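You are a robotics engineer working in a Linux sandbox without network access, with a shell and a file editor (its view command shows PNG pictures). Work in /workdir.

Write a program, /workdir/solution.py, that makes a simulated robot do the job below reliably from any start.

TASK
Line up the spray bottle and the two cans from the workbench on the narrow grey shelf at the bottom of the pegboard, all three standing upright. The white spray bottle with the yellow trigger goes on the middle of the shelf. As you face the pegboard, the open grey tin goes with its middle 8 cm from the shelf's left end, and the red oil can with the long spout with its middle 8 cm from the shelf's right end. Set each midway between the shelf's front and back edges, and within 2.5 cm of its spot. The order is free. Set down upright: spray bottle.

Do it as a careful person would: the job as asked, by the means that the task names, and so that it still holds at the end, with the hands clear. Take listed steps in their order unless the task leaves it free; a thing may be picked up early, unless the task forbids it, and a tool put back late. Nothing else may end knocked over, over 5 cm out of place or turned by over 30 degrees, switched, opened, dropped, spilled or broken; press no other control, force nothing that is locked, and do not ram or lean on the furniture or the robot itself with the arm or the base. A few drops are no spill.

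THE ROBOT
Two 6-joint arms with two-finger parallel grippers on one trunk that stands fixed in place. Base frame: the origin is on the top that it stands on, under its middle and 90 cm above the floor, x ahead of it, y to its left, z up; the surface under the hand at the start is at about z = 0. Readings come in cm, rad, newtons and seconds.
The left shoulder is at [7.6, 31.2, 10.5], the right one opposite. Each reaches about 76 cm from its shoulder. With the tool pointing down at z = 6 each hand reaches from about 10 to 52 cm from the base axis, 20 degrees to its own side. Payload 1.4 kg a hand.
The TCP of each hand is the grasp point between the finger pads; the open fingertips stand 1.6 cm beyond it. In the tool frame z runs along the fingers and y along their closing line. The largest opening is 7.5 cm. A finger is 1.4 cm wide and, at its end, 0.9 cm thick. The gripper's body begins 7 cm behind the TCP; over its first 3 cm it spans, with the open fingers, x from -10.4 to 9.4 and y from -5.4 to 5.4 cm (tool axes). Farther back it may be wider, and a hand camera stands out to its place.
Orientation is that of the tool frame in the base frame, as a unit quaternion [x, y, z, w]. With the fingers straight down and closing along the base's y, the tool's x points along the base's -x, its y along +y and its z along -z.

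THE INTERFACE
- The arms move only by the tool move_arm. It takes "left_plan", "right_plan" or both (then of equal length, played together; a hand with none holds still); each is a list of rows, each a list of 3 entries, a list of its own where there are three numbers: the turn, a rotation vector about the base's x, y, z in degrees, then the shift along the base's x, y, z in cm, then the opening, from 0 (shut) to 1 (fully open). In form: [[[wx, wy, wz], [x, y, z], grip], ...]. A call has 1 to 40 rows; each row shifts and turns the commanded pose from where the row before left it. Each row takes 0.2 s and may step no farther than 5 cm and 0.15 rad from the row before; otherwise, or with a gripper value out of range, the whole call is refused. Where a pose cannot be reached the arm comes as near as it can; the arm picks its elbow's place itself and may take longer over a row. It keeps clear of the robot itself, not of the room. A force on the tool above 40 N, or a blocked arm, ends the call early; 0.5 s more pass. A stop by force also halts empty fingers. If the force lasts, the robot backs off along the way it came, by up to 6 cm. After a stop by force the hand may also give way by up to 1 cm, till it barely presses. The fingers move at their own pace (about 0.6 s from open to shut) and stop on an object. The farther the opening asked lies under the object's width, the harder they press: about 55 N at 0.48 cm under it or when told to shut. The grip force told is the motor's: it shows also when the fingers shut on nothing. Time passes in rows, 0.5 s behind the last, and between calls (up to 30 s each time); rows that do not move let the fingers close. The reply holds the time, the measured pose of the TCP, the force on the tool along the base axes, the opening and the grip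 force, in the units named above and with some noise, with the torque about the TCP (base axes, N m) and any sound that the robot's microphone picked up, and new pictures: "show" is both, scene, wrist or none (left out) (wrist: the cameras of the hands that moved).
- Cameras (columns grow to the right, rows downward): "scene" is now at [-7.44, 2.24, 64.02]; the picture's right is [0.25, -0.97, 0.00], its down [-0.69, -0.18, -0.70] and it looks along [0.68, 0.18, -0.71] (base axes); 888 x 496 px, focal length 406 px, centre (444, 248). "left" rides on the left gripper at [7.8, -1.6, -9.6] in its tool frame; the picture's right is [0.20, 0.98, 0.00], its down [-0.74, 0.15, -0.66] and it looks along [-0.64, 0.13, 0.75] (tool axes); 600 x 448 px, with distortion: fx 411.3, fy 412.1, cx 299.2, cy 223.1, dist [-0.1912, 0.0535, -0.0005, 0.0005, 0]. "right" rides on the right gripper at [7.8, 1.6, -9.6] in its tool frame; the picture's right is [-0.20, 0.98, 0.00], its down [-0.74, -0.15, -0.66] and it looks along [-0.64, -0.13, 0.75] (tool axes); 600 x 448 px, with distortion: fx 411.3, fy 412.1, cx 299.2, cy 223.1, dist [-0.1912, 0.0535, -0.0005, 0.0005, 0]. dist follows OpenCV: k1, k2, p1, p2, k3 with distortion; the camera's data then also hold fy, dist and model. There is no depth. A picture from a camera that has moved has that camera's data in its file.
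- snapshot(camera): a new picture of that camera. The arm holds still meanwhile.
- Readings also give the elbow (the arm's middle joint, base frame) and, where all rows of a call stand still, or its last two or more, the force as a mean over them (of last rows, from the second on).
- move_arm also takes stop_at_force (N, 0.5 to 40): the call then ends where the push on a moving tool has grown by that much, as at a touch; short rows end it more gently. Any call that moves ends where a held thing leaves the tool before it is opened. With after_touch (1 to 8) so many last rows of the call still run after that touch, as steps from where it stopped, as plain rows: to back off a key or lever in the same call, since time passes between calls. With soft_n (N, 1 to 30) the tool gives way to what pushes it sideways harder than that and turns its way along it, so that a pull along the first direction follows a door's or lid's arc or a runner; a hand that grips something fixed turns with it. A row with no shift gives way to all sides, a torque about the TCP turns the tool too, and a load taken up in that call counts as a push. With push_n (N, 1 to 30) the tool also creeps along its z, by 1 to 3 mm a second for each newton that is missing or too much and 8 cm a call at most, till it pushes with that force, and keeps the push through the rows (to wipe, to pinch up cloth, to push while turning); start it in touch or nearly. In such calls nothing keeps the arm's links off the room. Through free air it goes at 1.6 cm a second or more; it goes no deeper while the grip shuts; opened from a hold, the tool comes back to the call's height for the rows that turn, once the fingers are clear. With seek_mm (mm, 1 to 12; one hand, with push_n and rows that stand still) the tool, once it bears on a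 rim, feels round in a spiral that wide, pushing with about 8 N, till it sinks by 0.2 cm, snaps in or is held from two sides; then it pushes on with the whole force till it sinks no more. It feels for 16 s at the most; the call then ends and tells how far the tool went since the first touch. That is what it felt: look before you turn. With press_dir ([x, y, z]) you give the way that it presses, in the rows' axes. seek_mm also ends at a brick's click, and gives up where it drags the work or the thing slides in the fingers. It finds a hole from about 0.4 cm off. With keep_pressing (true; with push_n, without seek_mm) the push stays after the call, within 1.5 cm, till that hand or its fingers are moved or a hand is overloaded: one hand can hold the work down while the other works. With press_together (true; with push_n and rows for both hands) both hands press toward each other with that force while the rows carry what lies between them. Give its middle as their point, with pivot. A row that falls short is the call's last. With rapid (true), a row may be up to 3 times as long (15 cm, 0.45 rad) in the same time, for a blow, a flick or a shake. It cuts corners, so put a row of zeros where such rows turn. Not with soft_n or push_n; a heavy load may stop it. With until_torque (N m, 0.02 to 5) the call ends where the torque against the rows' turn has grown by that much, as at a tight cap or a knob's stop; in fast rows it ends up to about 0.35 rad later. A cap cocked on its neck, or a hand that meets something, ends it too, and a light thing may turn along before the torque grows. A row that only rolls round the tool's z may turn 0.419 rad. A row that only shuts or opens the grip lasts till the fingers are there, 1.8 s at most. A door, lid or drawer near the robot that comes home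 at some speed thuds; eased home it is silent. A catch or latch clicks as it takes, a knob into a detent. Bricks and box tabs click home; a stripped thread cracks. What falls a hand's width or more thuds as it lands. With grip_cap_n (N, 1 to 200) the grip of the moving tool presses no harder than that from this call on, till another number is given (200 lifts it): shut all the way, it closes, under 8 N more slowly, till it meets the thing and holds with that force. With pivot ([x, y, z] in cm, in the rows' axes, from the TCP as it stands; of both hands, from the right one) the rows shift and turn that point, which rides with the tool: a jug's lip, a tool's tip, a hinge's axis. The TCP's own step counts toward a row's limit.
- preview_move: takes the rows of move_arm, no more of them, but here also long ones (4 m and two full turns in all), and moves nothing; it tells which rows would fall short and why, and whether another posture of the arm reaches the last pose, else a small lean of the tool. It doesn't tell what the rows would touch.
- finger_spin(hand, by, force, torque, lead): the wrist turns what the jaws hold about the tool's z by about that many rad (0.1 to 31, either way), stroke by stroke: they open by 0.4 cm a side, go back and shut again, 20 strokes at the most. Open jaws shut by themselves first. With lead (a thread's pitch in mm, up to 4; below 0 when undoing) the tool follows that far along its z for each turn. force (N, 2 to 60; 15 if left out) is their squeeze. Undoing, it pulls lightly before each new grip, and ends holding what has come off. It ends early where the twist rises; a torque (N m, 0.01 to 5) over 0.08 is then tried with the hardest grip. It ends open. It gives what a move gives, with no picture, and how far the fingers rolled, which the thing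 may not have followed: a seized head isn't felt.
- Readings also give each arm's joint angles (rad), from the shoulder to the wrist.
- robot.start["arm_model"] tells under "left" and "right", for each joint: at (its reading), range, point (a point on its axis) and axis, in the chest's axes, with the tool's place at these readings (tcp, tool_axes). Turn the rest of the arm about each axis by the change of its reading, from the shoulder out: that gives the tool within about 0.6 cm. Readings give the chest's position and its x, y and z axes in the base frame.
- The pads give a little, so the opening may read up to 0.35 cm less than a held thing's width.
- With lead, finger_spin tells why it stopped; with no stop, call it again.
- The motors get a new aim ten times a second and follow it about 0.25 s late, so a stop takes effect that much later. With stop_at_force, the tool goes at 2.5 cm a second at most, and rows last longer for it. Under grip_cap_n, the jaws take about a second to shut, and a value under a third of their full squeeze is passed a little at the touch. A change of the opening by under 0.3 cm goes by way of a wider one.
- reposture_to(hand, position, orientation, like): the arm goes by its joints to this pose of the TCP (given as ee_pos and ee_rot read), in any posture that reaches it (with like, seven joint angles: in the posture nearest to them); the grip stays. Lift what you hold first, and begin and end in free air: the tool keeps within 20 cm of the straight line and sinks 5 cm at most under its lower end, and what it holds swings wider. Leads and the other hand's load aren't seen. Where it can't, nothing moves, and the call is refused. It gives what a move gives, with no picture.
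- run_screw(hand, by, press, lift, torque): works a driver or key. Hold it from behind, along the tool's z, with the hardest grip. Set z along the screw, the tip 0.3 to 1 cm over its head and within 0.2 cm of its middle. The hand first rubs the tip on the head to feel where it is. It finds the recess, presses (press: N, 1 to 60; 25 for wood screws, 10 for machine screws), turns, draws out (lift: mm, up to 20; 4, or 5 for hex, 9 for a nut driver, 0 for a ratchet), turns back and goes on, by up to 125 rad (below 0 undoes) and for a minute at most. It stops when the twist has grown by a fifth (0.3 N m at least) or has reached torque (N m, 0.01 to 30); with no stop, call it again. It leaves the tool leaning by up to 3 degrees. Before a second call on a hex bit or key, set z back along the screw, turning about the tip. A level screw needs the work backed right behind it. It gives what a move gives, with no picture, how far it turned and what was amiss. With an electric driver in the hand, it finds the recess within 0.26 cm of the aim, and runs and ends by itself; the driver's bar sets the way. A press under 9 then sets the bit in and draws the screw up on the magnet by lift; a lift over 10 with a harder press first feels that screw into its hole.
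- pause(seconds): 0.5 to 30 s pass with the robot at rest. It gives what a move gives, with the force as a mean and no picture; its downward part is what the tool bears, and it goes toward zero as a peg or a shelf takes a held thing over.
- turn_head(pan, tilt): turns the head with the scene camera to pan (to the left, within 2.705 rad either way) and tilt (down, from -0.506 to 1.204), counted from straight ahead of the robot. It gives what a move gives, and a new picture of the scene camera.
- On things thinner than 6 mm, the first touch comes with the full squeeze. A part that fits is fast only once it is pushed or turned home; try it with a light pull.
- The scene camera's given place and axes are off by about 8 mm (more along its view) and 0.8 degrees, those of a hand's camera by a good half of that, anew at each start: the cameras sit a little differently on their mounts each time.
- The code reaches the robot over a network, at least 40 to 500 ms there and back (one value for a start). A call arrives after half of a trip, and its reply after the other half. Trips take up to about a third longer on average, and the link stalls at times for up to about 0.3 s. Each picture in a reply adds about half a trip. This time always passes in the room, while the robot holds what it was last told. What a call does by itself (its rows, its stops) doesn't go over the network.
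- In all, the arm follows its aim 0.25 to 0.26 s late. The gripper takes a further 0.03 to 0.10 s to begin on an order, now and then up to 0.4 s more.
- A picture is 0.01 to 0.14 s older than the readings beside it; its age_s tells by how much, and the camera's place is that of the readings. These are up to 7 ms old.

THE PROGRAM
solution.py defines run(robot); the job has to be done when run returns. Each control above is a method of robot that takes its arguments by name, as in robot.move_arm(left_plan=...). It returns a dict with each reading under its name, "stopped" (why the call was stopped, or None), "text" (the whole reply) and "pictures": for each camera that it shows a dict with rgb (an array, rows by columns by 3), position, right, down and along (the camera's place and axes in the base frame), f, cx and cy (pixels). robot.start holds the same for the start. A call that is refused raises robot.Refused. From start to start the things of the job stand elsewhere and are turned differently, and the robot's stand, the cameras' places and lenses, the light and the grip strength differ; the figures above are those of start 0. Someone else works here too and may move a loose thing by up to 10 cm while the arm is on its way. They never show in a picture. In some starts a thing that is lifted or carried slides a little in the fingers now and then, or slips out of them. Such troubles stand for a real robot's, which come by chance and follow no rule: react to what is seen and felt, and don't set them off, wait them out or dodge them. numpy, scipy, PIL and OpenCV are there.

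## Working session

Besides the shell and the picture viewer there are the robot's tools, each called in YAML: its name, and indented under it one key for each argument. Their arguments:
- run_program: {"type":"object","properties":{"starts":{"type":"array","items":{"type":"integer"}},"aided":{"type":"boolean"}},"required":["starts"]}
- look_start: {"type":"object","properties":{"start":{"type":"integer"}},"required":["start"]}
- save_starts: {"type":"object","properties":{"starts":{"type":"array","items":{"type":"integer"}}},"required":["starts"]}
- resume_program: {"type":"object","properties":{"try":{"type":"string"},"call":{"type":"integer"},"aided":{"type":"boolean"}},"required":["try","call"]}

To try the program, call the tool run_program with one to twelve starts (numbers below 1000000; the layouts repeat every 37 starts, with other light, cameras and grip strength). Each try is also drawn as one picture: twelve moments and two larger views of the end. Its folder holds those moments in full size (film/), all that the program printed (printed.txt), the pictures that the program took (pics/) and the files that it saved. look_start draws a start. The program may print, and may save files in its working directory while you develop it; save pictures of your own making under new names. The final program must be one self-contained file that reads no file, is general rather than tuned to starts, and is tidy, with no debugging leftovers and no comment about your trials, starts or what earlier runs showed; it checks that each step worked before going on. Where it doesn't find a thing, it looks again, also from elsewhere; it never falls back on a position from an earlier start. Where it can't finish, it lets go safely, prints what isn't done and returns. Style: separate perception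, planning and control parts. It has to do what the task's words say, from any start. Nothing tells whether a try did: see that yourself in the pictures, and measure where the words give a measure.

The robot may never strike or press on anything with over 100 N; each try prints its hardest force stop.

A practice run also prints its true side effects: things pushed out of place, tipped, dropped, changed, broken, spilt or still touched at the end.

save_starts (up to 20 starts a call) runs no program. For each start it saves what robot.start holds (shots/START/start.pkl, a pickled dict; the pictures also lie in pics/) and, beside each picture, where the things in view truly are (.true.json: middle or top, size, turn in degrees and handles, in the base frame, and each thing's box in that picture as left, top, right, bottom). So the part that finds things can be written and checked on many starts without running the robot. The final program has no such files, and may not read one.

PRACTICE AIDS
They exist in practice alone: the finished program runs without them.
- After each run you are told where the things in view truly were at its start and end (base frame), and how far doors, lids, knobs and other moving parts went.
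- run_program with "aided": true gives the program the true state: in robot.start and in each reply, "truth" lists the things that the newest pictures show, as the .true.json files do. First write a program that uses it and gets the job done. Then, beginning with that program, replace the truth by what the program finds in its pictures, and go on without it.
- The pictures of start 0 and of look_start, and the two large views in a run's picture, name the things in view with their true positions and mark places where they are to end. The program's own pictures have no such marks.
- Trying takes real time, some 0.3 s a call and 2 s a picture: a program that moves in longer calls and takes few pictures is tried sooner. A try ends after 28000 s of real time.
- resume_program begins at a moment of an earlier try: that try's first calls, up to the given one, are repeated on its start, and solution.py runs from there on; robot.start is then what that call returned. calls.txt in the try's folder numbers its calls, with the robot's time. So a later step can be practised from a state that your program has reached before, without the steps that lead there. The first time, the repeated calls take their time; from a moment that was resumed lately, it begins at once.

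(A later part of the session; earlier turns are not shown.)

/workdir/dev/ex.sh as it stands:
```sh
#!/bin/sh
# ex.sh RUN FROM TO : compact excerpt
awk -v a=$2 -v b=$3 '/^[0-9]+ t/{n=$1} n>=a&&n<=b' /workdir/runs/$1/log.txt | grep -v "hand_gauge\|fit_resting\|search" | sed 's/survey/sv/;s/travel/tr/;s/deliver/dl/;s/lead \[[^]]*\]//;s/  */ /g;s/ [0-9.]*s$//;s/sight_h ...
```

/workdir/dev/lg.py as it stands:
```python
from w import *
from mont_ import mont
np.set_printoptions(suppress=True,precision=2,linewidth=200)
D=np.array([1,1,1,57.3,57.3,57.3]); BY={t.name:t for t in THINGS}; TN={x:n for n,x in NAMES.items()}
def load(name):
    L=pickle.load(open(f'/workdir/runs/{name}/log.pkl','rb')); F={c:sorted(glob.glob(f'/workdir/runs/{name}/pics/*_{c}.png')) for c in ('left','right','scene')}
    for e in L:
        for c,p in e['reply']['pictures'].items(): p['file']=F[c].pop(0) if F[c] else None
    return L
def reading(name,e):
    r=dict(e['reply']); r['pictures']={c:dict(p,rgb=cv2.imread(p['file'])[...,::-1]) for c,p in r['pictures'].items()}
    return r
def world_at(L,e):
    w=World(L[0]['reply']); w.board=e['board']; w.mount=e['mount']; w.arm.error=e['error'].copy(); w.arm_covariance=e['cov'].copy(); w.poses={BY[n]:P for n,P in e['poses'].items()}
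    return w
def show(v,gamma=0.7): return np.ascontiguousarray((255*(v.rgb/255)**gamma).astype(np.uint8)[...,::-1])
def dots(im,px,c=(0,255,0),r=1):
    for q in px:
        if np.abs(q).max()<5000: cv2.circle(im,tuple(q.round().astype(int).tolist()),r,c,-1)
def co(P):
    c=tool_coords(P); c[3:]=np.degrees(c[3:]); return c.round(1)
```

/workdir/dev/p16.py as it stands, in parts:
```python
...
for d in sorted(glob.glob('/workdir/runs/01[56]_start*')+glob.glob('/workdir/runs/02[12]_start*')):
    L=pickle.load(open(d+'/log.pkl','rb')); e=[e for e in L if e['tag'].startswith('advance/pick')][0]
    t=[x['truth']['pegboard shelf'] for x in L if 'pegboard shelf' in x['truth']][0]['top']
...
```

run_program:
  starts: [173,174,175,176,177,178,179,180,181,182,183,184]
  aided: true

```text
start 173: the program ran to its end; ended at 336 s after 149 calls; force stops 0; side effects: none; picture: runs/036_start173/film.png
truly, at the start (base frame, cm): degreaser spray bottle middle [33.2, 17.8, 11.2], turned 0.0 degrees; pegboard shelf top [52.7, 27.0, 25.8], turned -90.0 degrees; nut tin middle [39.8, 30.0, 3.0], turned 97.0 degrees; oil can middle [47.3, 9.1, 9.4], turned -5.0 degrees; degreaser spray bottle trigger middle [30.1, 17.8, 18.0], turned to -0.0 degrees (shut 0.0, open 20.0); clogged sanding disc middle [30.0, -24.5, 0.1], turned -60.0 degrees; bench scale middle [47.3, -40.0, 0.9], turned -90.0 degrees; bench scale tare button middle [38.7, -45.5, 1.9], slid to -0.0 (shut 0.0, open 0.2); socket switch middle [58.4, -45.5, 18.7], turned to -7.0 degrees (shut -7.0, open 7.0); ink pad lid middle [36.6, -58.9, 0.2], turned to 180.0 degrees (shut 0.0, open 180.0); rubber stamp middle [26.8, -63.0, 3.9], turned -90.0 degrees; ink pad middle [36.6, -66.0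, 0.7], turned 0.0 degrees; blue backing pad middle [47.3, -37.0, 55.0], turned 30.0 degrees
truly, at the end (base frame, cm): degreaser spray bottle middle [52.2, 27.2, 37.0], turned -6.0 degrees; pegboard shelf top [52.7, 27.0, 25.8], turned -90.0 degrees; nut tin middle [52.8, 43.0, 28.8], turned 118.0 degrees; oil can middle [53.0, 11.1, 35.2], turned 66.0 degrees; clogged sanding disc middle [30.0, -24.5, 0.1], turned -60.0 degrees; bench scale middle [47.3, -40.0, 0.9], turned -90.0 degrees; bench scale tare button middle [38.7, -45.5, 1.9], slid to -0.0 (shut 0.0, open 0.2); socket switch middle [58.4, -45.5, 18.7], turned to -7.0 degrees (shut -7.0, open 7.0); degreaser spray bottle trigger middle [49.1, 27.5, 43.8], turned to -0.0 degrees (shut 0.0, open 20.0); masking tape middle [55.2, 58.8, 61.8], turned 79.0 degrees
truly, parts that move: degreaser spray bottle trigger turns from 0 (shut) to 20 (open) degrees: -0 at the start, -0 to -0 on the way, -0 at the end; bench scale tare button slides from 0 (shut) to 2 (open) mm: -0 at the start, -0 to -0 on the way, -0 at the end; socket switch turns from -7 (shut) to 7 (open) degrees: -7 at the start, -7 to -7 on the way, -7 at the end; ink pad lid turns from 0 (shut) to 180 (open) degrees: 180 at the start, 180 to 180 on the way, 180 at the end; second socket switch turns from -7 (shut) to 7 (open) degrees: 7 at the start, 7 to 7 on the way, 7 at the end

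start 174: the program ran to its end; ended at 325 s after 144 calls; force stops 0; side effects: none; picture: runs/036_start174/film.png
truly, at the start (base frame, cm): degreaser spray bottle middle [41.5, 25.7, 11.2], turned 0.0 degrees; pegboard shelf top [47.7, 42.0, 25.8], turned -90.0 degrees; nut tin middle [38.1, 44.2, 3.0], turned 174.0 degrees; oil can middle [22.4, 16.8, 9.4], turned -75.0 degrees; bench scale middle [42.3, -25.0, 0.9], turned -90.0 degrees; bench scale tare button middle [33.7, -30.5, 1.9], slid to -0.0 (shut 0.0, open 0.2); clogged sanding disc middle [25.0, -9.5, 0.1], turned -60.0 degrees; degreaser spray bottle trigger middle [38.4, 25.7, 18.0], turned to -0.0 degrees (shut 0.0, open 20.0); ink pad lid middle [31.6, -43.9, 0.2], turned to 180.0 degrees (shut 0.0, open 180.0)
truly, at the end (base frame, cm): degreaser spray bottle middle [47.1, 42.0, 37.0], turned 5.0 degrees; pegboard shelf top [47.7, 42.0, 25.8], turned -90.0 degrees; nut tin middle [47.6, 57.6, 28.8], turned 175.0 degrees; oil can middle [48.1, 25.8, 35.2], turned -51.0 degrees; bench scale middle [42.3, -25.0, 0.9], turned -90.0 degrees; bench scale tare button middle [33.7, -30.5, 1.9], slid to -0.0 (shut 0.0, open 0.2); socket switch middle [53.4, -30.5, 18.7], turned to -7.0 degrees (shut -7.0, open 7.0); second socket switch middle [53.4, -33.5, 18.7], turned to 7.0 degrees (shut -7.0, open 7.0); clogged sanding disc middle [25.0, -9.5, 0.1], turned -60.0 degrees; degreaser spray bottle trigger middle [44.0, 41.7, 43.8], turned to -0.0 degrees (shut 0.0, open 20.0); ink pad lid middle [31.6, -43.9, 0.2], turned to 180.0 degrees (shut 0.0, open 180.0); blue backing pad middle [42.3, -22.0, 55.0], turned 30.0 degrees; spanner middle [50.8, 25.6, 57.2], turned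 168.0 degrees
truly, parts that move: bench scale tare button slides from 0 (shut) to 2 (open) mm: -0 at the start, -0 to -0 on the way, -0 at the end; degreaser spray bottle trigger turns from 0 (shut) to 20 (open) degrees: -0 at the start, -0 to -0 on the way, -0 at the end; ink pad lid turns from 0 (shut) to 180 (open) degrees: 180 at the start, 180 to 180 on the way, 180 at the end; socket switch turns from -7 (shut) to 7 (open) degrees: -7 at the start, -7 to -7 on the way, -7 at the end; second socket switch turns from -7 (shut) to 7 (open) degrees: 7 at the start, 7 to 7 on the way, 7 at the end

start 175: the program ran to its end; ended at 298 s after 143 calls; force stops 0; side effects: none; picture: runs/036_start175/film.png
truly, at the start (base frame, cm): degreaser spray bottle middle [36.2, 17.7, 11.2], turned 0.0 degrees; pegboard shelf top [47.7, 32.0, 25.8], turned -90.0 degrees; nut tin middle [36.8, 35.8, 3.0], turned -2.0 degrees; oil can middle [45.8, 0.7, 9.4], turned -107.0 degrees; bench scale middle [42.3, -35.0, 0.9], turned -90.0 degrees; clogged sanding disc middle [25.0, -19.5, 0.1], turned -60.0 degrees; degreaser spray bottle trigger middle [33.1, 17.7, 18.0], turned to -0.0 degrees (shut 0.0, open 20.0); bench scale tare button middle [33.7, -40.5, 1.9], slid to -0.0 (shut 0.0, open 0.2); ink pad lid middle [31.6, -53.9, 0.2], turned to 180.0 degrees (shut 0.0, open 180.0); ink pad middle [31.6, -61.0, 0.7], turned 0.0 degrees; blue backing pad middle [42.3, -32.0, 55.0], turned 30.0 degrees
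truly, at the end (base frame, cm): degreaser spray bottle middle [47.3, 32.0, 37.0], turned -1.0 degrees; pegboard shelf top [47.7, 32.0, 25.8], turned -90.0 degrees; nut tin middle [47.9, 47.9, 28.8], turned 20.0 degrees; oil can middle [47.3, 15.7, 35.2], turned -73.0 degrees; bench scale middle [42.3, -35.0, 0.9], turned -90.0 degrees; clogged sanding disc middle [25.0, -19.5, 0.1], turned -60.0 degrees; bench scale tare button middle [33.7, -40.5, 1.9], slid to -0.0 (shut 0.0, open 0.2); degreaser spray bottle trigger middle [44.2, 32.0, 43.8], turned to -0.0 degrees (shut 0.0, open 20.0); ink pad lid middle [31.6, -53.9, 0.2], turned to 180.0 degrees (shut 0.0, open 180.0); masking tape middle [50.2, 63.8, 61.8], turned 79.0 degrees; ink pad middle [31.6, -61.0, 0.7], turned 0.0 degrees; blue backing pad middle [42.3, -32.0, 55.0], turned 30.0 degrees
truly, parts that move: degreaser spray bottle trigger turns from 0 (shut) to 20 (open) degrees: -0 at the start, -0 to -0 on the way, -0 at the end; bench scale tare button slides from 0 (shut) to 2 (open) mm: -0 at the start, -0 to -0 on the way, -0 at the end; ink pad lid turns from 0 (shut) to 180 (open) degrees: 180 at the start, 180 to 180 on the way, 180 at the end

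start 176: the program ran to its end; ended at 1995 s after 829 calls; force stops 0; side effects: tub tipped; picture: runs/036_start176/film.png
truly, at the start (base frame, cm): degreaser spray bottle middle [19.7, 15.0, 11.2], turned 0.0 degrees; pegboard shelf top [47.7, 22.0, 25.8], turned -90.0 degrees; nut tin middle [26.1, 27.7, 3.0], turned 172.0 degrees; oil can middle [24.8, -7.1, 9.4], turned 15.0 degrees; clogged sanding disc middle [25.0, -29.5, 0.1], turned -60.0 degrees; bench scale middle [42.3, -45.0, 0.9], turned -90.0 degrees; bench scale tare button middle [33.7, -50.5, 1.9], slid to -0.0 (shut 0.0, open 0.2); degreaser spray bottle trigger middle [16.6, 15.0, 18.0], turned to -0.0 degrees (shut 0.0, open 20.0)
truly, at the end (base frame, cm): degreaser spray bottle middle [47.0, 22.3, 37.0], turned -5.0 degrees; pegboard shelf top [47.7, 22.0, 25.8], turned -90.0 degrees; oil can middle [48.0, 6.1, 35.2], turned 65.0 degrees; clogged sanding disc middle [25.0, -29.5, 0.1], turned -60.0 degrees; degreaser spray bottle trigger middle [44.0, 22.5, 43.8], turned to -0.0 degrees (shut 0.0, open 20.0); bench scale middle [42.3, -45.0, 0.9], turned -90.0 degrees; bench scale tare button middle [33.7, -50.5, 1.9], slid to -0.0 (shut 0.0, open 0.2); spanner middle [50.8, 5.6, 57.2], turned 168.0 degrees; masking tape middle [50.2, 53.8, 61.8], turned 79.0 degrees
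truly, parts that move: bench scale tare button slides from 0 (shut) to 2 (open) mm: -0 at the start, -0 to -0 on the way, -0 at the end; degreaser spray bottle trigger turns from 0 (shut) to 20 (open) degrees: -0 at the start, -0 to -0 on the way, -0 at the end; socket switch turns from -7 (shut) to 7 (open) degrees: -7 at the start, -7 to -7 on the way, -7 at the end; second socket switch turns from -7 (shut) to 7 (open) degrees: 7 at the start, 7 to 7 on the way, 7 at the end; ink pad lid turns from 0 (shut) to 180 (open) degrees: 180 at the start, 180 to 180 on the way, 180 at the end
Looking again: a move ended early (stopped in row 10 (left hand): the held thing left the tool; the commanded pose is now the measured one).
Looking again: the grey tin is not in the fingers.
Looking again: the grey tin is not where it was thought to be.
Looking again: the hand camera does not show the grey tin.
Looking again: the hand camera does not show the grey tin.
Looking again: the hand camera does not show the grey tin.
Looking again: the hand camera does not show the grey tin.
Looking again: the hand camera does not show the grey tin.
Looking again: the hand camera does not show the grey tin.
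Looking again: the hand camera does not show the grey tin.
Looking again: the hand camera does not show the grey tin.
Looking again: the hand camera does not show the grey tin.
Looking again: the hand camera does not show the grey tin.
Looking again: the hand camera does not show the grey tin.
Looking again: the hand camera does not show the grey tin.
Looking again: the hand camera does not show the grey tin.
Looking again: the hand camera does not show the grey tin.
Not done: the grey tin does not stand on its spot.

start 177: the program ran to its end; ended at 316 s after 152 calls; force stops 0; side effects: none; picture: runs/036_start177/film.png
truly, at the start (base frame, cm): degreaser spray bottle middle [48.5, 8.7, 11.2], turned 0.0 degrees; pegboard shelf top [52.7, 27.0, 25.8], turned -90.0 degrees; nut tin middle [41.3, 32.5, 3.0], turned 1.0 degrees; oil can middle [33.9, -8.0, 9.4], turned -83.0 degrees; clogged sanding disc middle [30.0, -24.5, 0.1], turned -60.0 degrees; bench scale middle [47.3, -40.0, 0.9], turned -90.0 degrees; bench scale tare button middle [38.7, -45.5, 1.9], slid to -0.0 (shut 0.0, open 0.2); socket switch middle [58.4, -45.5, 18.7], turned to -7.0 degrees (shut -7.0, open 7.0); degreaser spray bottle trigger middle [45.4, 8.7, 18.0], turned to -0.0 degrees (shut 0.0, open 20.0); blue backing pad middle [47.3, -37.0, 55.0], turned 30.0 degrees
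truly, at the end (base frame, cm): degreaser spray bottle middle [52.3, 27.1, 37.0], turned 0.0 degrees; pegboard shelf top [52.7, 27.0, 25.8], turned -90.0 degrees; nut tin middle [52.4, 43.1, 28.8], turned 11.0 degrees; oil can middle [52.7, 11.0, 35.2], turned -9.0 degrees; clogged sanding disc middle [30.0, -24.5, 0.1], turned -60.0 degrees; bench scale middle [47.3, -40.0, 0.9], turned -90.0 degrees; bench scale tare button middle [38.7, -45.5, 1.9], slid to -0.0 (shut 0.0, open 0.2); socket switch middle [58.4, -45.5, 18.7], turned to -7.0 degrees (shut -7.0, open 7.0); degreaser spray bottle trigger middle [49.2, 27.1, 43.8], turned to -0.0 degrees (shut 0.0, open 20.0); blue backing pad middle [47.3, -37.0, 55.0], turned 30.0 degrees; masking tape middle [55.2, 58.8, 61.8], turned 79.0 degrees
truly, parts that move: bench scale tare button slides from 0 (shut) to 2 (open) mm: -0 at the start, -0 to -0 on the way, -0 at the end; socket switch turns from -7 (shut) to 7 (open) degrees: -7 at the start, -7 to -7 on the way, -7 at the end; degreaser spray bottle trigger turns from 0 (shut) to 20 (open) degrees: -0 at the start, -0 to -0 on the way, -0 at the end; second socket switch turns from -7 (shut) to 7 (open) degrees: 7 at the start, 7 to 7 on the way, 7 at the end

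start 178: the program ran to its end; ended at 563 s after 265 calls; force stops 0; side effects: none; picture: runs/036_start178/film.png
truly, at the start (base frame, cm): degreaser spray bottle middle [28.5, 18.5, 11.2], turned 0.0 degrees; pegboard shelf top [47.7, 32.0, 25.8], turned -90.0 degrees; nut tin middle [34.4, 36.6, 3.0], turned -98.0 degrees; oil can middle [42.6, -1.3, 9.4], turned 165.0 degrees; bench scale middle [42.3, -35.0, 0.9], turned -90.0 degrees; clogged sanding disc middle [25.0, -19.5, 0.1], turned -60.0 degrees; bench scale tare button middle [33.7, -40.5, 1.9], slid to -0.0 (shut 0.0, open 0.2); socket switch middle [53.4, -40.5, 18.7], turned to -7.0 degrees (shut -7.0, open 7.0); degreaser spray bottle trigger middle [25.4, 18.5, 18.0], turned to -0.0 degrees (shut 0.0, open 20.0)
truly, at the end (base frame, cm): degreaser spray bottle middle [47.3, 32.2, 37.0], turned 0.0 degrees; pegboard shelf top [47.7, 32.0, 25.8], turned -90.0 degrees; nut tin middle [47.9, 48.2, 28.8], turned -43.0 degrees; oil can middle [48.1, 16.2, 35.2], turned -148.0 degrees; bench scale middle [42.3, -35.0, 0.9], turned -90.0 degrees; clogged sanding disc middle [25.0, -19.5, 0.1], turned -60.0 degrees; bench scale tare button middle [33.7, -40.5, 1.9], slid to -0.0 (shut 0.0, open 0.2); degreaser spray bottle trigger middle [44.2, 32.2, 43.8], turned to -0.0 degrees (shut 0.0, open 20.0); masking tape middle [50.2, 63.8, 61.8], turned 79.0 degrees; blue backing pad middle [42.3, -32.0, 55.0], turned 30.0 degrees
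truly, parts that move: bench scale tare button slides from 0 (shut) to 2 (open) mm: -0 at the start, -0 to -0 on the way, -0 at the end; socket switch turns from -7 (shut) to 7 (open) degrees: -7 at the start, -7 to -7 on the way, -7 at the end; degreaser spray bottle trigger turns from 0 (shut) to 20 (open) degrees: -0 at the start, -0 to -0 on the way, -0 at the end
Looking again: the grey tin has slid in the fingers.
Looking again: a move ended early (stopped in row 8 (left hand): the held thing left the tool; the commanded pose is now the measured one).
Looking again: the spray bottle is not in the fingers.
Looking again: the spray bottle is not where it was thought to be.

start 179: the program ran to its end; ended at 311 s after 150 calls; force stops 0; side effects: none; picture: runs/036_start179/film.png
truly, at the start (base frame, cm): degreaser spray bottle middle [36.1, 20.7, 11.2], turned 0.0 degrees; nut tin middle [34.9, 46.1, 3.0], turned -84.0 degrees; oil can middle [47.2, 4.4, 9.4], turned -75.0 degrees; degreaser spray bottle trigger middle [33.0, 20.7, 18.0], turned to -0.0 degrees (shut 0.0, open 20.0); bench scale tare button middle [38.7, -35.5, 1.9], slid to -0.0 (shut 0.0, open 0.2); bench scale middle [47.3, -30.0, 0.9], turned -90.0 degrees; clogged sanding disc middle [30.0, -14.5, 0.1], turned -60.0 degrees; ink pad lid middle [36.6, -48.9, 0.2], turned to 180.0 degrees (shut 0.0, open 180.0)
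truly, at the end (base frame, cm): degreaser spray bottle middle [52.1, 37.1, 37.0], turned -7.0 degrees; pegboard shelf top [52.7, 37.0, 25.8], turned -90.0 degrees; nut tin middle [52.8, 52.8, 28.8], turned -106.0 degrees; oil can middle [52.8, 20.9, 35.2], turned -60.0 degrees; bench scale tare button middle [38.7, -35.5, 1.9], slid to -0.0 (shut 0.0, open 0.2); bench scale middle [47.3, -30.0, 0.9], turned -90.0 degrees; clogged sanding disc middle [30.0, -14.5, 0.1], turned -60.0 degrees; ink pad lid middle [36.6, -48.9, 0.2], turned to 180.0 degrees (shut 0.0, open 180.0); degreaser spray bottle trigger middle [49.0, 37.4, 43.8], turned to -0.0 degrees (shut 0.0, open 20.0); blue backing pad middle [47.3, -27.0, 55.0], turned 30.0 degrees
truly, parts that move: degreaser spray bottle trigger turns from 0 (shut) to 20 (open) degrees: -0 at the start, -0 to -0 on the way, -0 at the end; bench scale tare button slides from 0 (shut) to 2 (open) mm: -0 at the start, -0 to -0 on the way, -0 at the end; ink pad lid turns from 0 (shut) to 180 (open) degrees: 180 at the start, 180 to 180 on the way, 180 at the end

start 180: the program ran to its end; ended at 382 s after 157 calls; force stops 0; side effects: none; picture: runs/036_start180/film.png
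truly, at the start (base frame, cm): degreaser spray bottle middle [48.2, 9.2, 11.2], turned 0.0 degrees; pegboard shelf top [52.7, 27.0, 25.8], turned -90.0 degrees; nut tin middle [33.3, 24.2, 3.0], turned 8.0 degrees; oil can middle [41.2, -6.2, 9.4], turned -84.0 degrees; clogged sanding disc middle [30.0, -24.5, 0.1], turned -60.0 degrees; bench scale middle [47.3, -40.0, 0.9], turned -90.0 degrees; bench scale tare button middle [38.7, -45.5, 1.9], slid to -0.0 (shut 0.0, open 0.2); socket switch middle [58.4, -45.5, 18.7], turned to -7.0 degrees (shut -7.0, open 7.0); degreaser spray bottle trigger middle [45.1, 9.2, 18.0], turned to -0.0 degrees (shut 0.0, open 20.0); ink pad lid middle [36.6, -58.9, 0.2], turned to 180.0 degrees (shut 0.0, open 180.0); rubber stamp middle [26.8, -63.0, 3.9], turned -90.0 degrees; ink pad middle [36.6, -66.0, 0.7], turned 0.0 degrees; blue backing pad middle [47.3, -37.0, 55.0], turned 30.0 degrees
truly, at the end (base frame, cm): degreaser spray bottle middle [52.2, 26.9, 37.0], turned 0.0 degrees; pegboard shelf top [52.7, 27.0, 25.8], turned -90.0 degrees; nut tin middle [52.8, 43.0, 28.8], turned 14.0 degrees; oil can middle [52.6, 10.9, 35.2], turned -64.0 degrees; clogged sanding disc middle [30.0, -24.5, 0.1], turned -60.0 degrees; bench scale middle [47.3, -40.0, 0.9], turned -90.0 degrees; bench scale tare button middle [38.7, -45.5, 1.9], slid to -0.0 (shut 0.0, open 0.2); socket switch middle [58.4, -45.5, 18.7], turned to -7.0 degrees (shut -7.0, open 7.0); degreaser spray bottle trigger middle [49.1, 26.9, 43.8], turned to -0.0 degrees (shut 0.0, open 20.0); masking tape middle [55.2, 58.8, 61.8], turned 79.0 degrees
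truly, parts that move: bench scale tare button slides from 0 (shut) to 2 (open) mm: -0 at the start, -0 to -0 on the way, -0 at the end; socket switch turns from -7 (shut) to 7 (open) degrees: -7 at the start, -7 to -7 on the way, -7 at the end; degreaser spray bottle trigger turns from 0 (shut) to 20 (open) degrees: -0 at the start, -0 to -0 on the way, -0 at the end; ink pad lid turns from 0 (shut) to 180 (open) degrees: 180 at the start, 180 to 180 on the way, 180 at the end

start 181: the program ran to its end; ended at 365 s after 149 calls; force stops 0; side effects: none; picture: runs/036_start181/film.png
truly, at the start (base frame, cm): degreaser spray bottle middle [44.5, 12.8, 11.2], turned 0.0 degrees; pegboard shelf top [47.7, 22.0, 25.8], turned -90.0 degrees; nut tin middle [24.3, 21.3, 3.0], turned -90.0 degrees; oil can middle [42.1, -6.9, 9.4], turned -107.0 degrees; clogged sanding disc middle [25.0, -29.5, 0.1], turned -60.0 degrees; bench scale middle [42.3, -45.0, 0.9], turned -90.0 degrees; bench scale tare button middle [33.7, -50.5, 1.9], slid to -0.0 (shut 0.0, open 0.2); degreaser spray bottle trigger middle [41.4, 12.8, 18.0], turned to -0.0 degrees (shut 0.0, open 20.0); rubber stamp middle [21.8, -68.0, 3.9], turned -90.0 degrees; blue backing pad middle [42.3, -42.0, 55.0], turned 30.0 degrees
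truly, at the end (base frame, cm): degreaser spray bottle middle [47.3, 22.1, 37.0], turned -5.0 degrees; pegboard shelf top [47.7, 22.0, 25.8], turned -90.0 degrees; nut tin middle [47.9, 37.9, 28.8], turned -10.0 degrees; oil can middle [47.8, 6.0, 35.2], turned -69.0 degrees; clogged sanding disc middle [25.0, -29.5, 0.1], turned -60.0 degrees; bench scale middle [42.3, -45.0, 0.9], turned -90.0 degrees; bench scale tare button middle [33.7, -50.5, 1.9], slid to -0.0 (shut 0.0, open 0.2); degreaser spray bottle trigger middle [44.3, 22.3, 43.8], turned to -0.0 degrees (shut 0.0, open 20.0); masking tape middle [50.2, 53.8, 61.8], turned 79.0 degrees
truly, parts that move: bench scale tare button slides from 0 (shut) to 2 (open) mm: -0 at the start, -0 to -0 on the way, -0 at the end; degreaser spray bottle trigger turns from 0 (shut) to 20 (open) degrees: -0 at the start, -0 to -0 on the way, -0 at the end; socket switch turns from -7 (shut) to 7 (open) degrees: -7 at the start, -7 to -7 on the way, -7 at the end; second socket switch turns from -7 (shut) to 7 (open) degrees: 7 at the start, 7 to 7 on the way, 7 at the end; ink pad lid turns from 0 (shut) to 180 (open) degrees: 180 at the start, 180 to 180 on the way, 180 at the end

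start 182: the program ran to its end; ended at 490 s after 207 calls; force stops 0; side effects: none; picture: runs/036_start182/film.png
truly, at the start (base frame, cm): degreaser spray bottle middle [25.1, 35.8, 11.2], turned 0.0 degrees; nut tin middle [53.2, 46.5, 3.0], turned -92.0 degrees; oil can middle [30.2, 16.6, 9.4], turned -16.0 degrees; bench scale tare button middle [38.7, -35.5, 1.9], slid to -0.0 (shut 0.0, open 0.2); bench scale middle [47.3, -30.0, 0.9], turned -90.0 degrees; degreaser spray bottle trigger middle [22.0, 35.8, 18.0], turned to -0.0 degrees (shut 0.0, open 20.0); clogged sanding disc middle [30.0, -14.5, 0.1], turned -60.0 degrees; ink pad lid middle [36.6, -48.9, 0.2], turned to 180.0 degrees (shut 0.0, open 180.0); ink pad middle [36.6, -56.0, 0.7], turned 0.0 degrees
truly, at the end (base frame, cm): degreaser spray bottle middle [52.2, 37.2, 37.0], turned 2.0 degrees; pegboard shelf top [52.7, 37.0, 25.8], turned -90.0 degrees; nut tin middle [53.0, 53.1, 28.8], turned -89.0 degrees; oil can middle [53.1, 21.5, 35.2], turned 57.0 degrees; bench scale tare button middle [38.7, -35.5, 1.9], slid to -0.0 (shut 0.0, open 0.2); bench scale middle [47.3, -30.0, 0.9], turned -90.0 degrees; clogged sanding disc middle [30.0, -14.5, 0.1], turned -60.0 degrees; ink pad lid middle [36.6, -48.9, 0.2], turned to 180.0 degrees (shut 0.0, open 180.0); ink pad middle [36.6, -56.0, 0.7], turned 0.0 degrees; degreaser spray bottle trigger middle [49.1, 37.1, 43.8], turned to -0.0 degrees (shut 0.0, open 20.0); blue backing pad middle [47.3, -27.0, 55.0], turned 30.0 degrees
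truly, parts that move: bench scale tare button slides from 0 (shut) to 2 (open) mm: -0 at the start, -0 to -0 on the way, -0 at the end; degreaser spray bottle trigger turns from 0 (shut) to 20 (open) degrees: -0 at the start, -0 to -0 on the way, -0 at the end; ink pad lid turns from 0 (shut) to 180 (open) degrees: 180 at the start, 180 to 180 on the way, 180 at the end; socket switch turns from -7 (shut) to 7 (open) degrees: -7 at the start, -7 to -7 on the way, -7 at the end; second socket switch turns from -7 (shut) to 7 (open) degrees: 7 at the start, 7 to 7 on the way, 7 at the end

start 183: the program ran to its end; ended at 453 s after 175 calls; force stops 0; side effects: none; picture: runs/036_start183/film.png
truly, at the start (base frame, cm): degreaser spray bottle middle [47.4, 15.3, 11.2], turned 0.0 degrees; pegboard shelf top [52.7, 27.0, 25.8], turned -90.0 degrees; nut tin middle [49.6, 26.5, 3.0], turned -174.0 degrees; oil can middle [48.5, -2.7, 9.4], turned -96.0 degrees; clogged sanding disc middle [30.0, -24.5, 0.1], turned -60.0 degrees; bench scale middle [47.3, -40.0, 0.9], turned -90.0 degrees; bench scale tare button middle [38.7, -45.5, 1.9], slid to -0.0 (shut 0.0, open 0.2); degreaser spray bottle trigger middle [44.3, 15.3, 18.0], turned to -0.0 degrees (shut 0.0, open 20.0); socket switch middle [58.4, -45.5, 18.7], turned to -7.0 degrees (shut -7.0, open 7.0); blue backing pad middle [47.3, -37.0, 55.0], turned 30.0 degrees
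truly, at the end (base frame, cm): degreaser spray bottle middle [52.1, 27.0, 37.0], turned 0.0 degrees; pegboard shelf top [52.7, 27.0, 25.8], turned -90.0 degrees; nut tin middle [52.8, 43.0, 28.8], turned -114.0 degrees; oil can middle [53.1, 10.9, 35.2], turned -63.0 degrees; clogged sanding disc middle [30.0, -24.5, 0.1], turned -60.0 degrees; bench scale middle [47.3, -40.0, 0.9], turned -90.0 degrees; bench scale tare button middle [38.7, -45.5, 1.9], slid to -0.0 (shut 0.0, open 0.2); socket switch middle [58.4, -45.5, 18.7], turned to -7.0 degrees (shut -7.0, open 7.0); degreaser spray bottle trigger middle [49.1, 27.0, 43.8], turned to -0.0 degrees (shut 0.0, open 20.0)
truly, parts that move: bench scale tare button slides from 0 (shut) to 2 (open) mm: -0 at the start, -0 to -0 on the way, -0 at the end; degreaser spray bottle trigger turns from 0 (shut) to 20 (open) degrees: -0 at the start, -0 to -0 on the way, -0 at the end; socket switch turns from -7 (shut) to 7 (open) degrees: -7 at the start, -7 to -7 on the way, -7 at the end
Looking again: a move ended early (stopped in row 9 (left hand): the held thing left the tool; the commanded pose is now the measured one).
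Looking again: the grey tin is not in the fingers.
Looking again: the grey tin is not where it was thought to be.

start 184: the program ran to its end; ended at 379 s after 156 calls; force stops 0; side effects: none; picture: runs/036_start184/film.png
truly, at the start (base frame, cm): degreaser spray bottle middle [31.9, 15.6, 11.2], turned 0.0 degrees; pegboard shelf top [47.7, 32.0, 25.8], turned -90.0 degrees; nut tin middle [28.5, 40.7, 3.0], turned -177.0 degrees; oil can middle [45.3, 11.8, 9.4], turned 95.0 degrees; bench scale middle [42.3, -35.0, 0.9], turned -90.0 degrees; clogged sanding disc middle [25.0, -19.5, 0.1], turned -60.0 degrees; degreaser spray bottle trigger middle [28.8, 15.6, 18.0], turned to -0.0 degrees (shut 0.0, open 20.0)
truly, at the end (base frame, cm): degreaser spray bottle middle [47.0, 31.9, 37.0], turned 6.0 degrees; pegboard shelf top [47.7, 32.0, 25.8], turned -90.0 degrees; nut tin middle [47.6, 48.0, 28.8], turned 146.0 degrees; oil can middle [47.9, 16.0, 35.2], turned 147.0 degrees; bench scale middle [42.3, -35.0, 0.9], turned -90.0 degrees; clogged sanding disc middle [25.0, -19.5, 0.1], turned -60.0 degrees; bench scale tare button middle [33.7, -40.5, 1.9], slid to -0.0 (shut 0.0, open 0.2); degreaser spray bottle trigger middle [44.0, 31.6, 43.8], turned to -0.0 degrees (shut 0.0, open 20.0); masking tape middle [50.2, 63.8, 61.8], turned 79.0 degrees; blue backing pad middle [42.3, -32.0, 55.0], turned 30.0 degrees
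truly, parts that move: degreaser spray bottle trigger turns from 0 (shut) to 20 (open) degrees: -0 at the start, -0 to -0 on the way, -0 at the end; bench scale tare button slides from 0 (shut) to 2 (open) mm: -0 at the start, -0 to -0 on the way, -0 at the end
Looking again: the grey tin is not where it was thought to be.
```

```bash
cd /workdir/dev; python sm.py 036 | grep -A1 "176\|178\|182\|183" | cut -c1-600; ./ex.sh 036_start176 7 45 | sed 's/advance\///;s/next_transfer\///' | cut -c1-130; grep "search" /workdir/runs/036_start176/log.txt | head -12
```

```text
# 036_start176 t1995 n 830 gre [-35.  -26.6 -89.8] TILT 91 spr [-0.7  0.3  0.1] oil [0.3 0.1 0.1]
    7:gre z5 p36 <28 topped in row 10 (left hand): the held thing l> [28 Looking again: a move ended early (stopped] <29 heard: thud> [29 grey tin is not in the fingers.] [31 grey tin is not where it was thought to be] 41:oil z10 p10 97:spr z20 p45 STG 150:spr z14 p-7 205:gre z3 p98 STG <222 ]  left hand out of reach, approached as far a> <223 left hand out of reach, approached as far as t> <224 ]  left hand out of reach, approached as far a> <225 left hand out of reach, approached as far as t> [226 hand camera does not show the grey tin.] 251:gre z3 p98 STG <266 left hand out of reach, approa
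--
# 036_start178 t562 n 266 gre [0.2 0.2 0. ] spr [-0.4  0.2  0.1] oil [0.4 0.2 0.1]
    7:gre z5 p36 [30 grey tin has slid in the fingers.] 51:gre z5 p36 93:oil z12 p5 146:spr z20 p45 STG [165 Looking again: a move ended early (stopped] [166 spray bottle is not in the fingers.] [169 spray bottle is not where it was thought t] 173:spr z20 p45 STG 215:spr z14 p-4
--
# 036_start182 t490 n 208 gre [0.3 0.1 0. ] spr [-0.5  0.2  0.1] oil [0.4 0.5 0.1]
    9:oil z10 p15 55:spr z20 p45 STG 100:spr z14 p-7 146:gre z5 p27
# 036_start183 t452 n 176 gre [0.1 0.  0. ] spr [-0.6  0.   0.1] oil [ 0.4 -0.1  0.1]
    7:spr z14 p-4 54:gre z5 p33 [75 Looking again: a move ended early (stopped] [76 grey tin is not in the fingers.] [79 grey tin is not where it was thought to be] 81:gre z5 p33 126:oil z10 p10
7 == transfer grey tin cost 24 [ 28.4 30.6 4.8 -45. 0. 36. ] -> [46.3 42.8 30.6 15.3 0. 36. ]
8 t19 pick rows 2 [22.5 49.4 33.1 23.9 -0.3 41.7] w 4.21 F [0. 1. 3.] 
9 t22 pick/tr rows 8 [25. 47.6 24.2 10.7 -0.2 38.2] w 4.21 F [-0. 2. 1.] 
10 11 t27 pick/tr rows 8 [ 25.9 43.3 19.1 -11.7 -0.1 34.9] w 4.21 F [-1. 1. 2.] 
12 13 t31 pick/tr rows 8 [ 25.5 38.9 12.7 -32.2 0.3 34.8] w 4.21 F [0. 2. 2.] 
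14 15 t34 pick/tr rows 7 [ 25. 34. 8.4 -45. 0.1 35.5] w 4.21 F [-0. 2. 1.] 
16  sight gre q0.79 s0.68 err [-0.04 -0.17 -0.03] tilt 0.6/0 yaw -172 true [26.1, 27.7, 3.0]
18 t40 pick rows 7 [ 26.6 32.2 6.7 -45.3 -0.4 36.1] w 4.21 F [1. 4. 1.] 
19  sight gre q0.77 s0.61 err [-0.05 -0.23 -0.05] tilt 0.3/0 yaw -172 true [26.1, 27.7, 3.0]
20 t43 pick rows 7 [ 28.2 30.6 4.9 -45. 0.2 36.1] w 4.21 F [1. 3. 1.] 
21  sight gre q0.72 s0.43 err [-0.03 -0.17 -0.02] tilt 0.7/0 yaw -172 true [26.1, 27.7, 3.0]
22 t46 pick rows 2 [ 28.2 30.5 4.8 -45.1 -0.1 36.1] w 0.94 F [-2. -2. 1.] 
23  H gre q0.66 s0.40 err [-0.06 -0.26 0.08] tilt 1.7/0 yaw -175 true [26.4, 27.6, 3.0] ng1 grip [-0.3 0.1 -0.1 1.3 1.4 -0. ]
24 t50 pick rows 7 [ 28.2 30.6 7.2 -44.8 0. 36.5] w 0.85 F [ 0. -2. -3.] 
25  H gre q0.69 s0.46 err [ 0.02 -0.21 0.04] tilt 3.1/3 yaw -178 true [26.5, 27.4, 5.2] ng1 grip [-0.4 0.3 0. 1.8 3. -0.1]
26 t55 dl/tr rows 10 [ 31.6 30.3 17.2 -37.9 0.2 37.5] w 0.84 F [ 0. -0. -2.] 
27  H gre q0.73 s1.26 err [-0.02 -0.16 -0.07] tilt 4.0/3 yaw -178 true [30.1, 26.8, 15.3] ng2 grip [-0.3 0.1 -0.1 2.4 4.6 -0.1]
28 t60 dl/tr rows 10 [ 31. 30.5 26.1 -22.4 -0.3 37.3] w 0.01 F [2. 0. 2.] stopped in row 10 (left hand): the held thing left the t
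!! Looking again: a move ended early (stopped in row 10 (left hand): the held thing left the tool; the commanded pose is now the m
29 !! Looking again: the grey tin is not in the fingers.
30 t64 sv/tr rows 9 [27.7 39.8 29.9 0.8 0.2 39.2] w 0.01 F [ 0. -2. -3.] 
31 !! Looking again: the grey tin is not where it was thought to be.
32 t68 sv/tr rows 9 [24.5 48.5 33. 22.6 0.3 41.6] w 0.01 F [1. 1. 1.] 
33 34 t76 sv/tr rows 7 [25.9 41.7 37.3 19.2 0.2 26.8] w 0.01 F [ 0. -0. 0.] 
35 36 t80 sv/tr rows 7 [27. 35.8 41.2 16.1 0.6 13.5] w 0.01 F [ 0. -0. 2.] 
37 38 t84 sv/tr rows 7 [28.1 29.9 45. 13.6 0.5 0. ] w 0.01 F [0. 0. 2.] 
39 40 t92 sv/turn_head rows 0 [28.1 29.9 45. 13.9 0.8 -0. ] w 0.01 F [0. 0. 1.] 
41 t98 sv/turn_head rows 0 [28.1 29.9 45. 13.8 0.7 -0. ] w 0.01 F [0. 1. 0.] 
== transfer oil can cost 31 [ 23.9 -6.5 9.5 -30.6 0. 10. ] -> [46.8 6.7 35.3 22.8 0. 10. ]
42 t100 pick rows 2 [28.1 30. 45.1 14.2 0.5 -0.3] w 6.43 F [-1. -2. -2.] 
43 t103 pick/tr rows 8 [23.5 21.4 41.9 3.3 0.7 2.7] w 6.43 F [ 3. -0. -3.] 
44 45 t107 pick/tr rows 9 [23.5 13.7 34.4 -0.7 1. 7.3] w 6.43 F [-0. 0. 0.] 
      search gre q0.77 s1.00 err [ 0.12 -0.15  0.02] tilt 0.0/0 yaw -172 true [26.1, 27.7, 3.0] 1.8s
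      search spr q0.82 s1.00 err [ 0.19 -0.14 -0.06] tilt 0.0/0 yaw 0 true [19.7, 15.0, 11.2] 6.6s
      search oil q0.82 s1.00 err [ 0.2  -0.15 -0.05] tilt 0.0/0 yaw -1 true [24.8, -7.1, 9.4] 3.2s
      search gre q0.49 s0.51 err [  9.77 -36.65  65.26] tilt 91.1/91 yaw -37 true [12.7, 11.4, -61.0] OLD 10.1s
      search gre q0.50 s0.51 err [  9.73 -36.63  65.26] tilt 91.2/91 yaw -37 true [12.7, 11.4, -61.0] OLD 18.5s
      search gre q0.91 s0.70 err [ -7.59 -34.8   65.44] tilt 82.3/91 yaw 145 true [12.7, 11.4, -61.0] OLD 14.8s
      search gre q0.48 s0.52 err [  9.75 -36.66  65.26] tilt 91.3/91 yaw -37 true [12.7, 11.4, -61.0] OLD 11.7s
      search gre q0.49 s0.52 err [  9.81 -36.66  65.26] tilt 90.9/91 yaw -37 true [12.7, 11.4, -61.0] OLD 9.0s
      search gre q0.50 s0.51 err [  9.73 -36.66  65.26] tilt 91.4/91 yaw -37 true [12.7, 11.4, -61.0] OLD 6.4s
      search gre q0.50 s0.51 err [  9.73 -36.65  65.26] tilt 91.2/91 yaw -37 true [12.7, 11.4, -61.0] OLD 5.2s
      search gre q0.50 s0.52 err [  9.71 -36.66  65.27] tilt 91.3/91 yaw -37 true [12.7, 11.4, -61.0] OLD 3.6s
      search gre q0.51 s0.52 err [  9.71 -36.66  65.27] tilt 91.2/91 yaw -37 true [12.7, 11.4, -61.0] OLD 3.1s
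```

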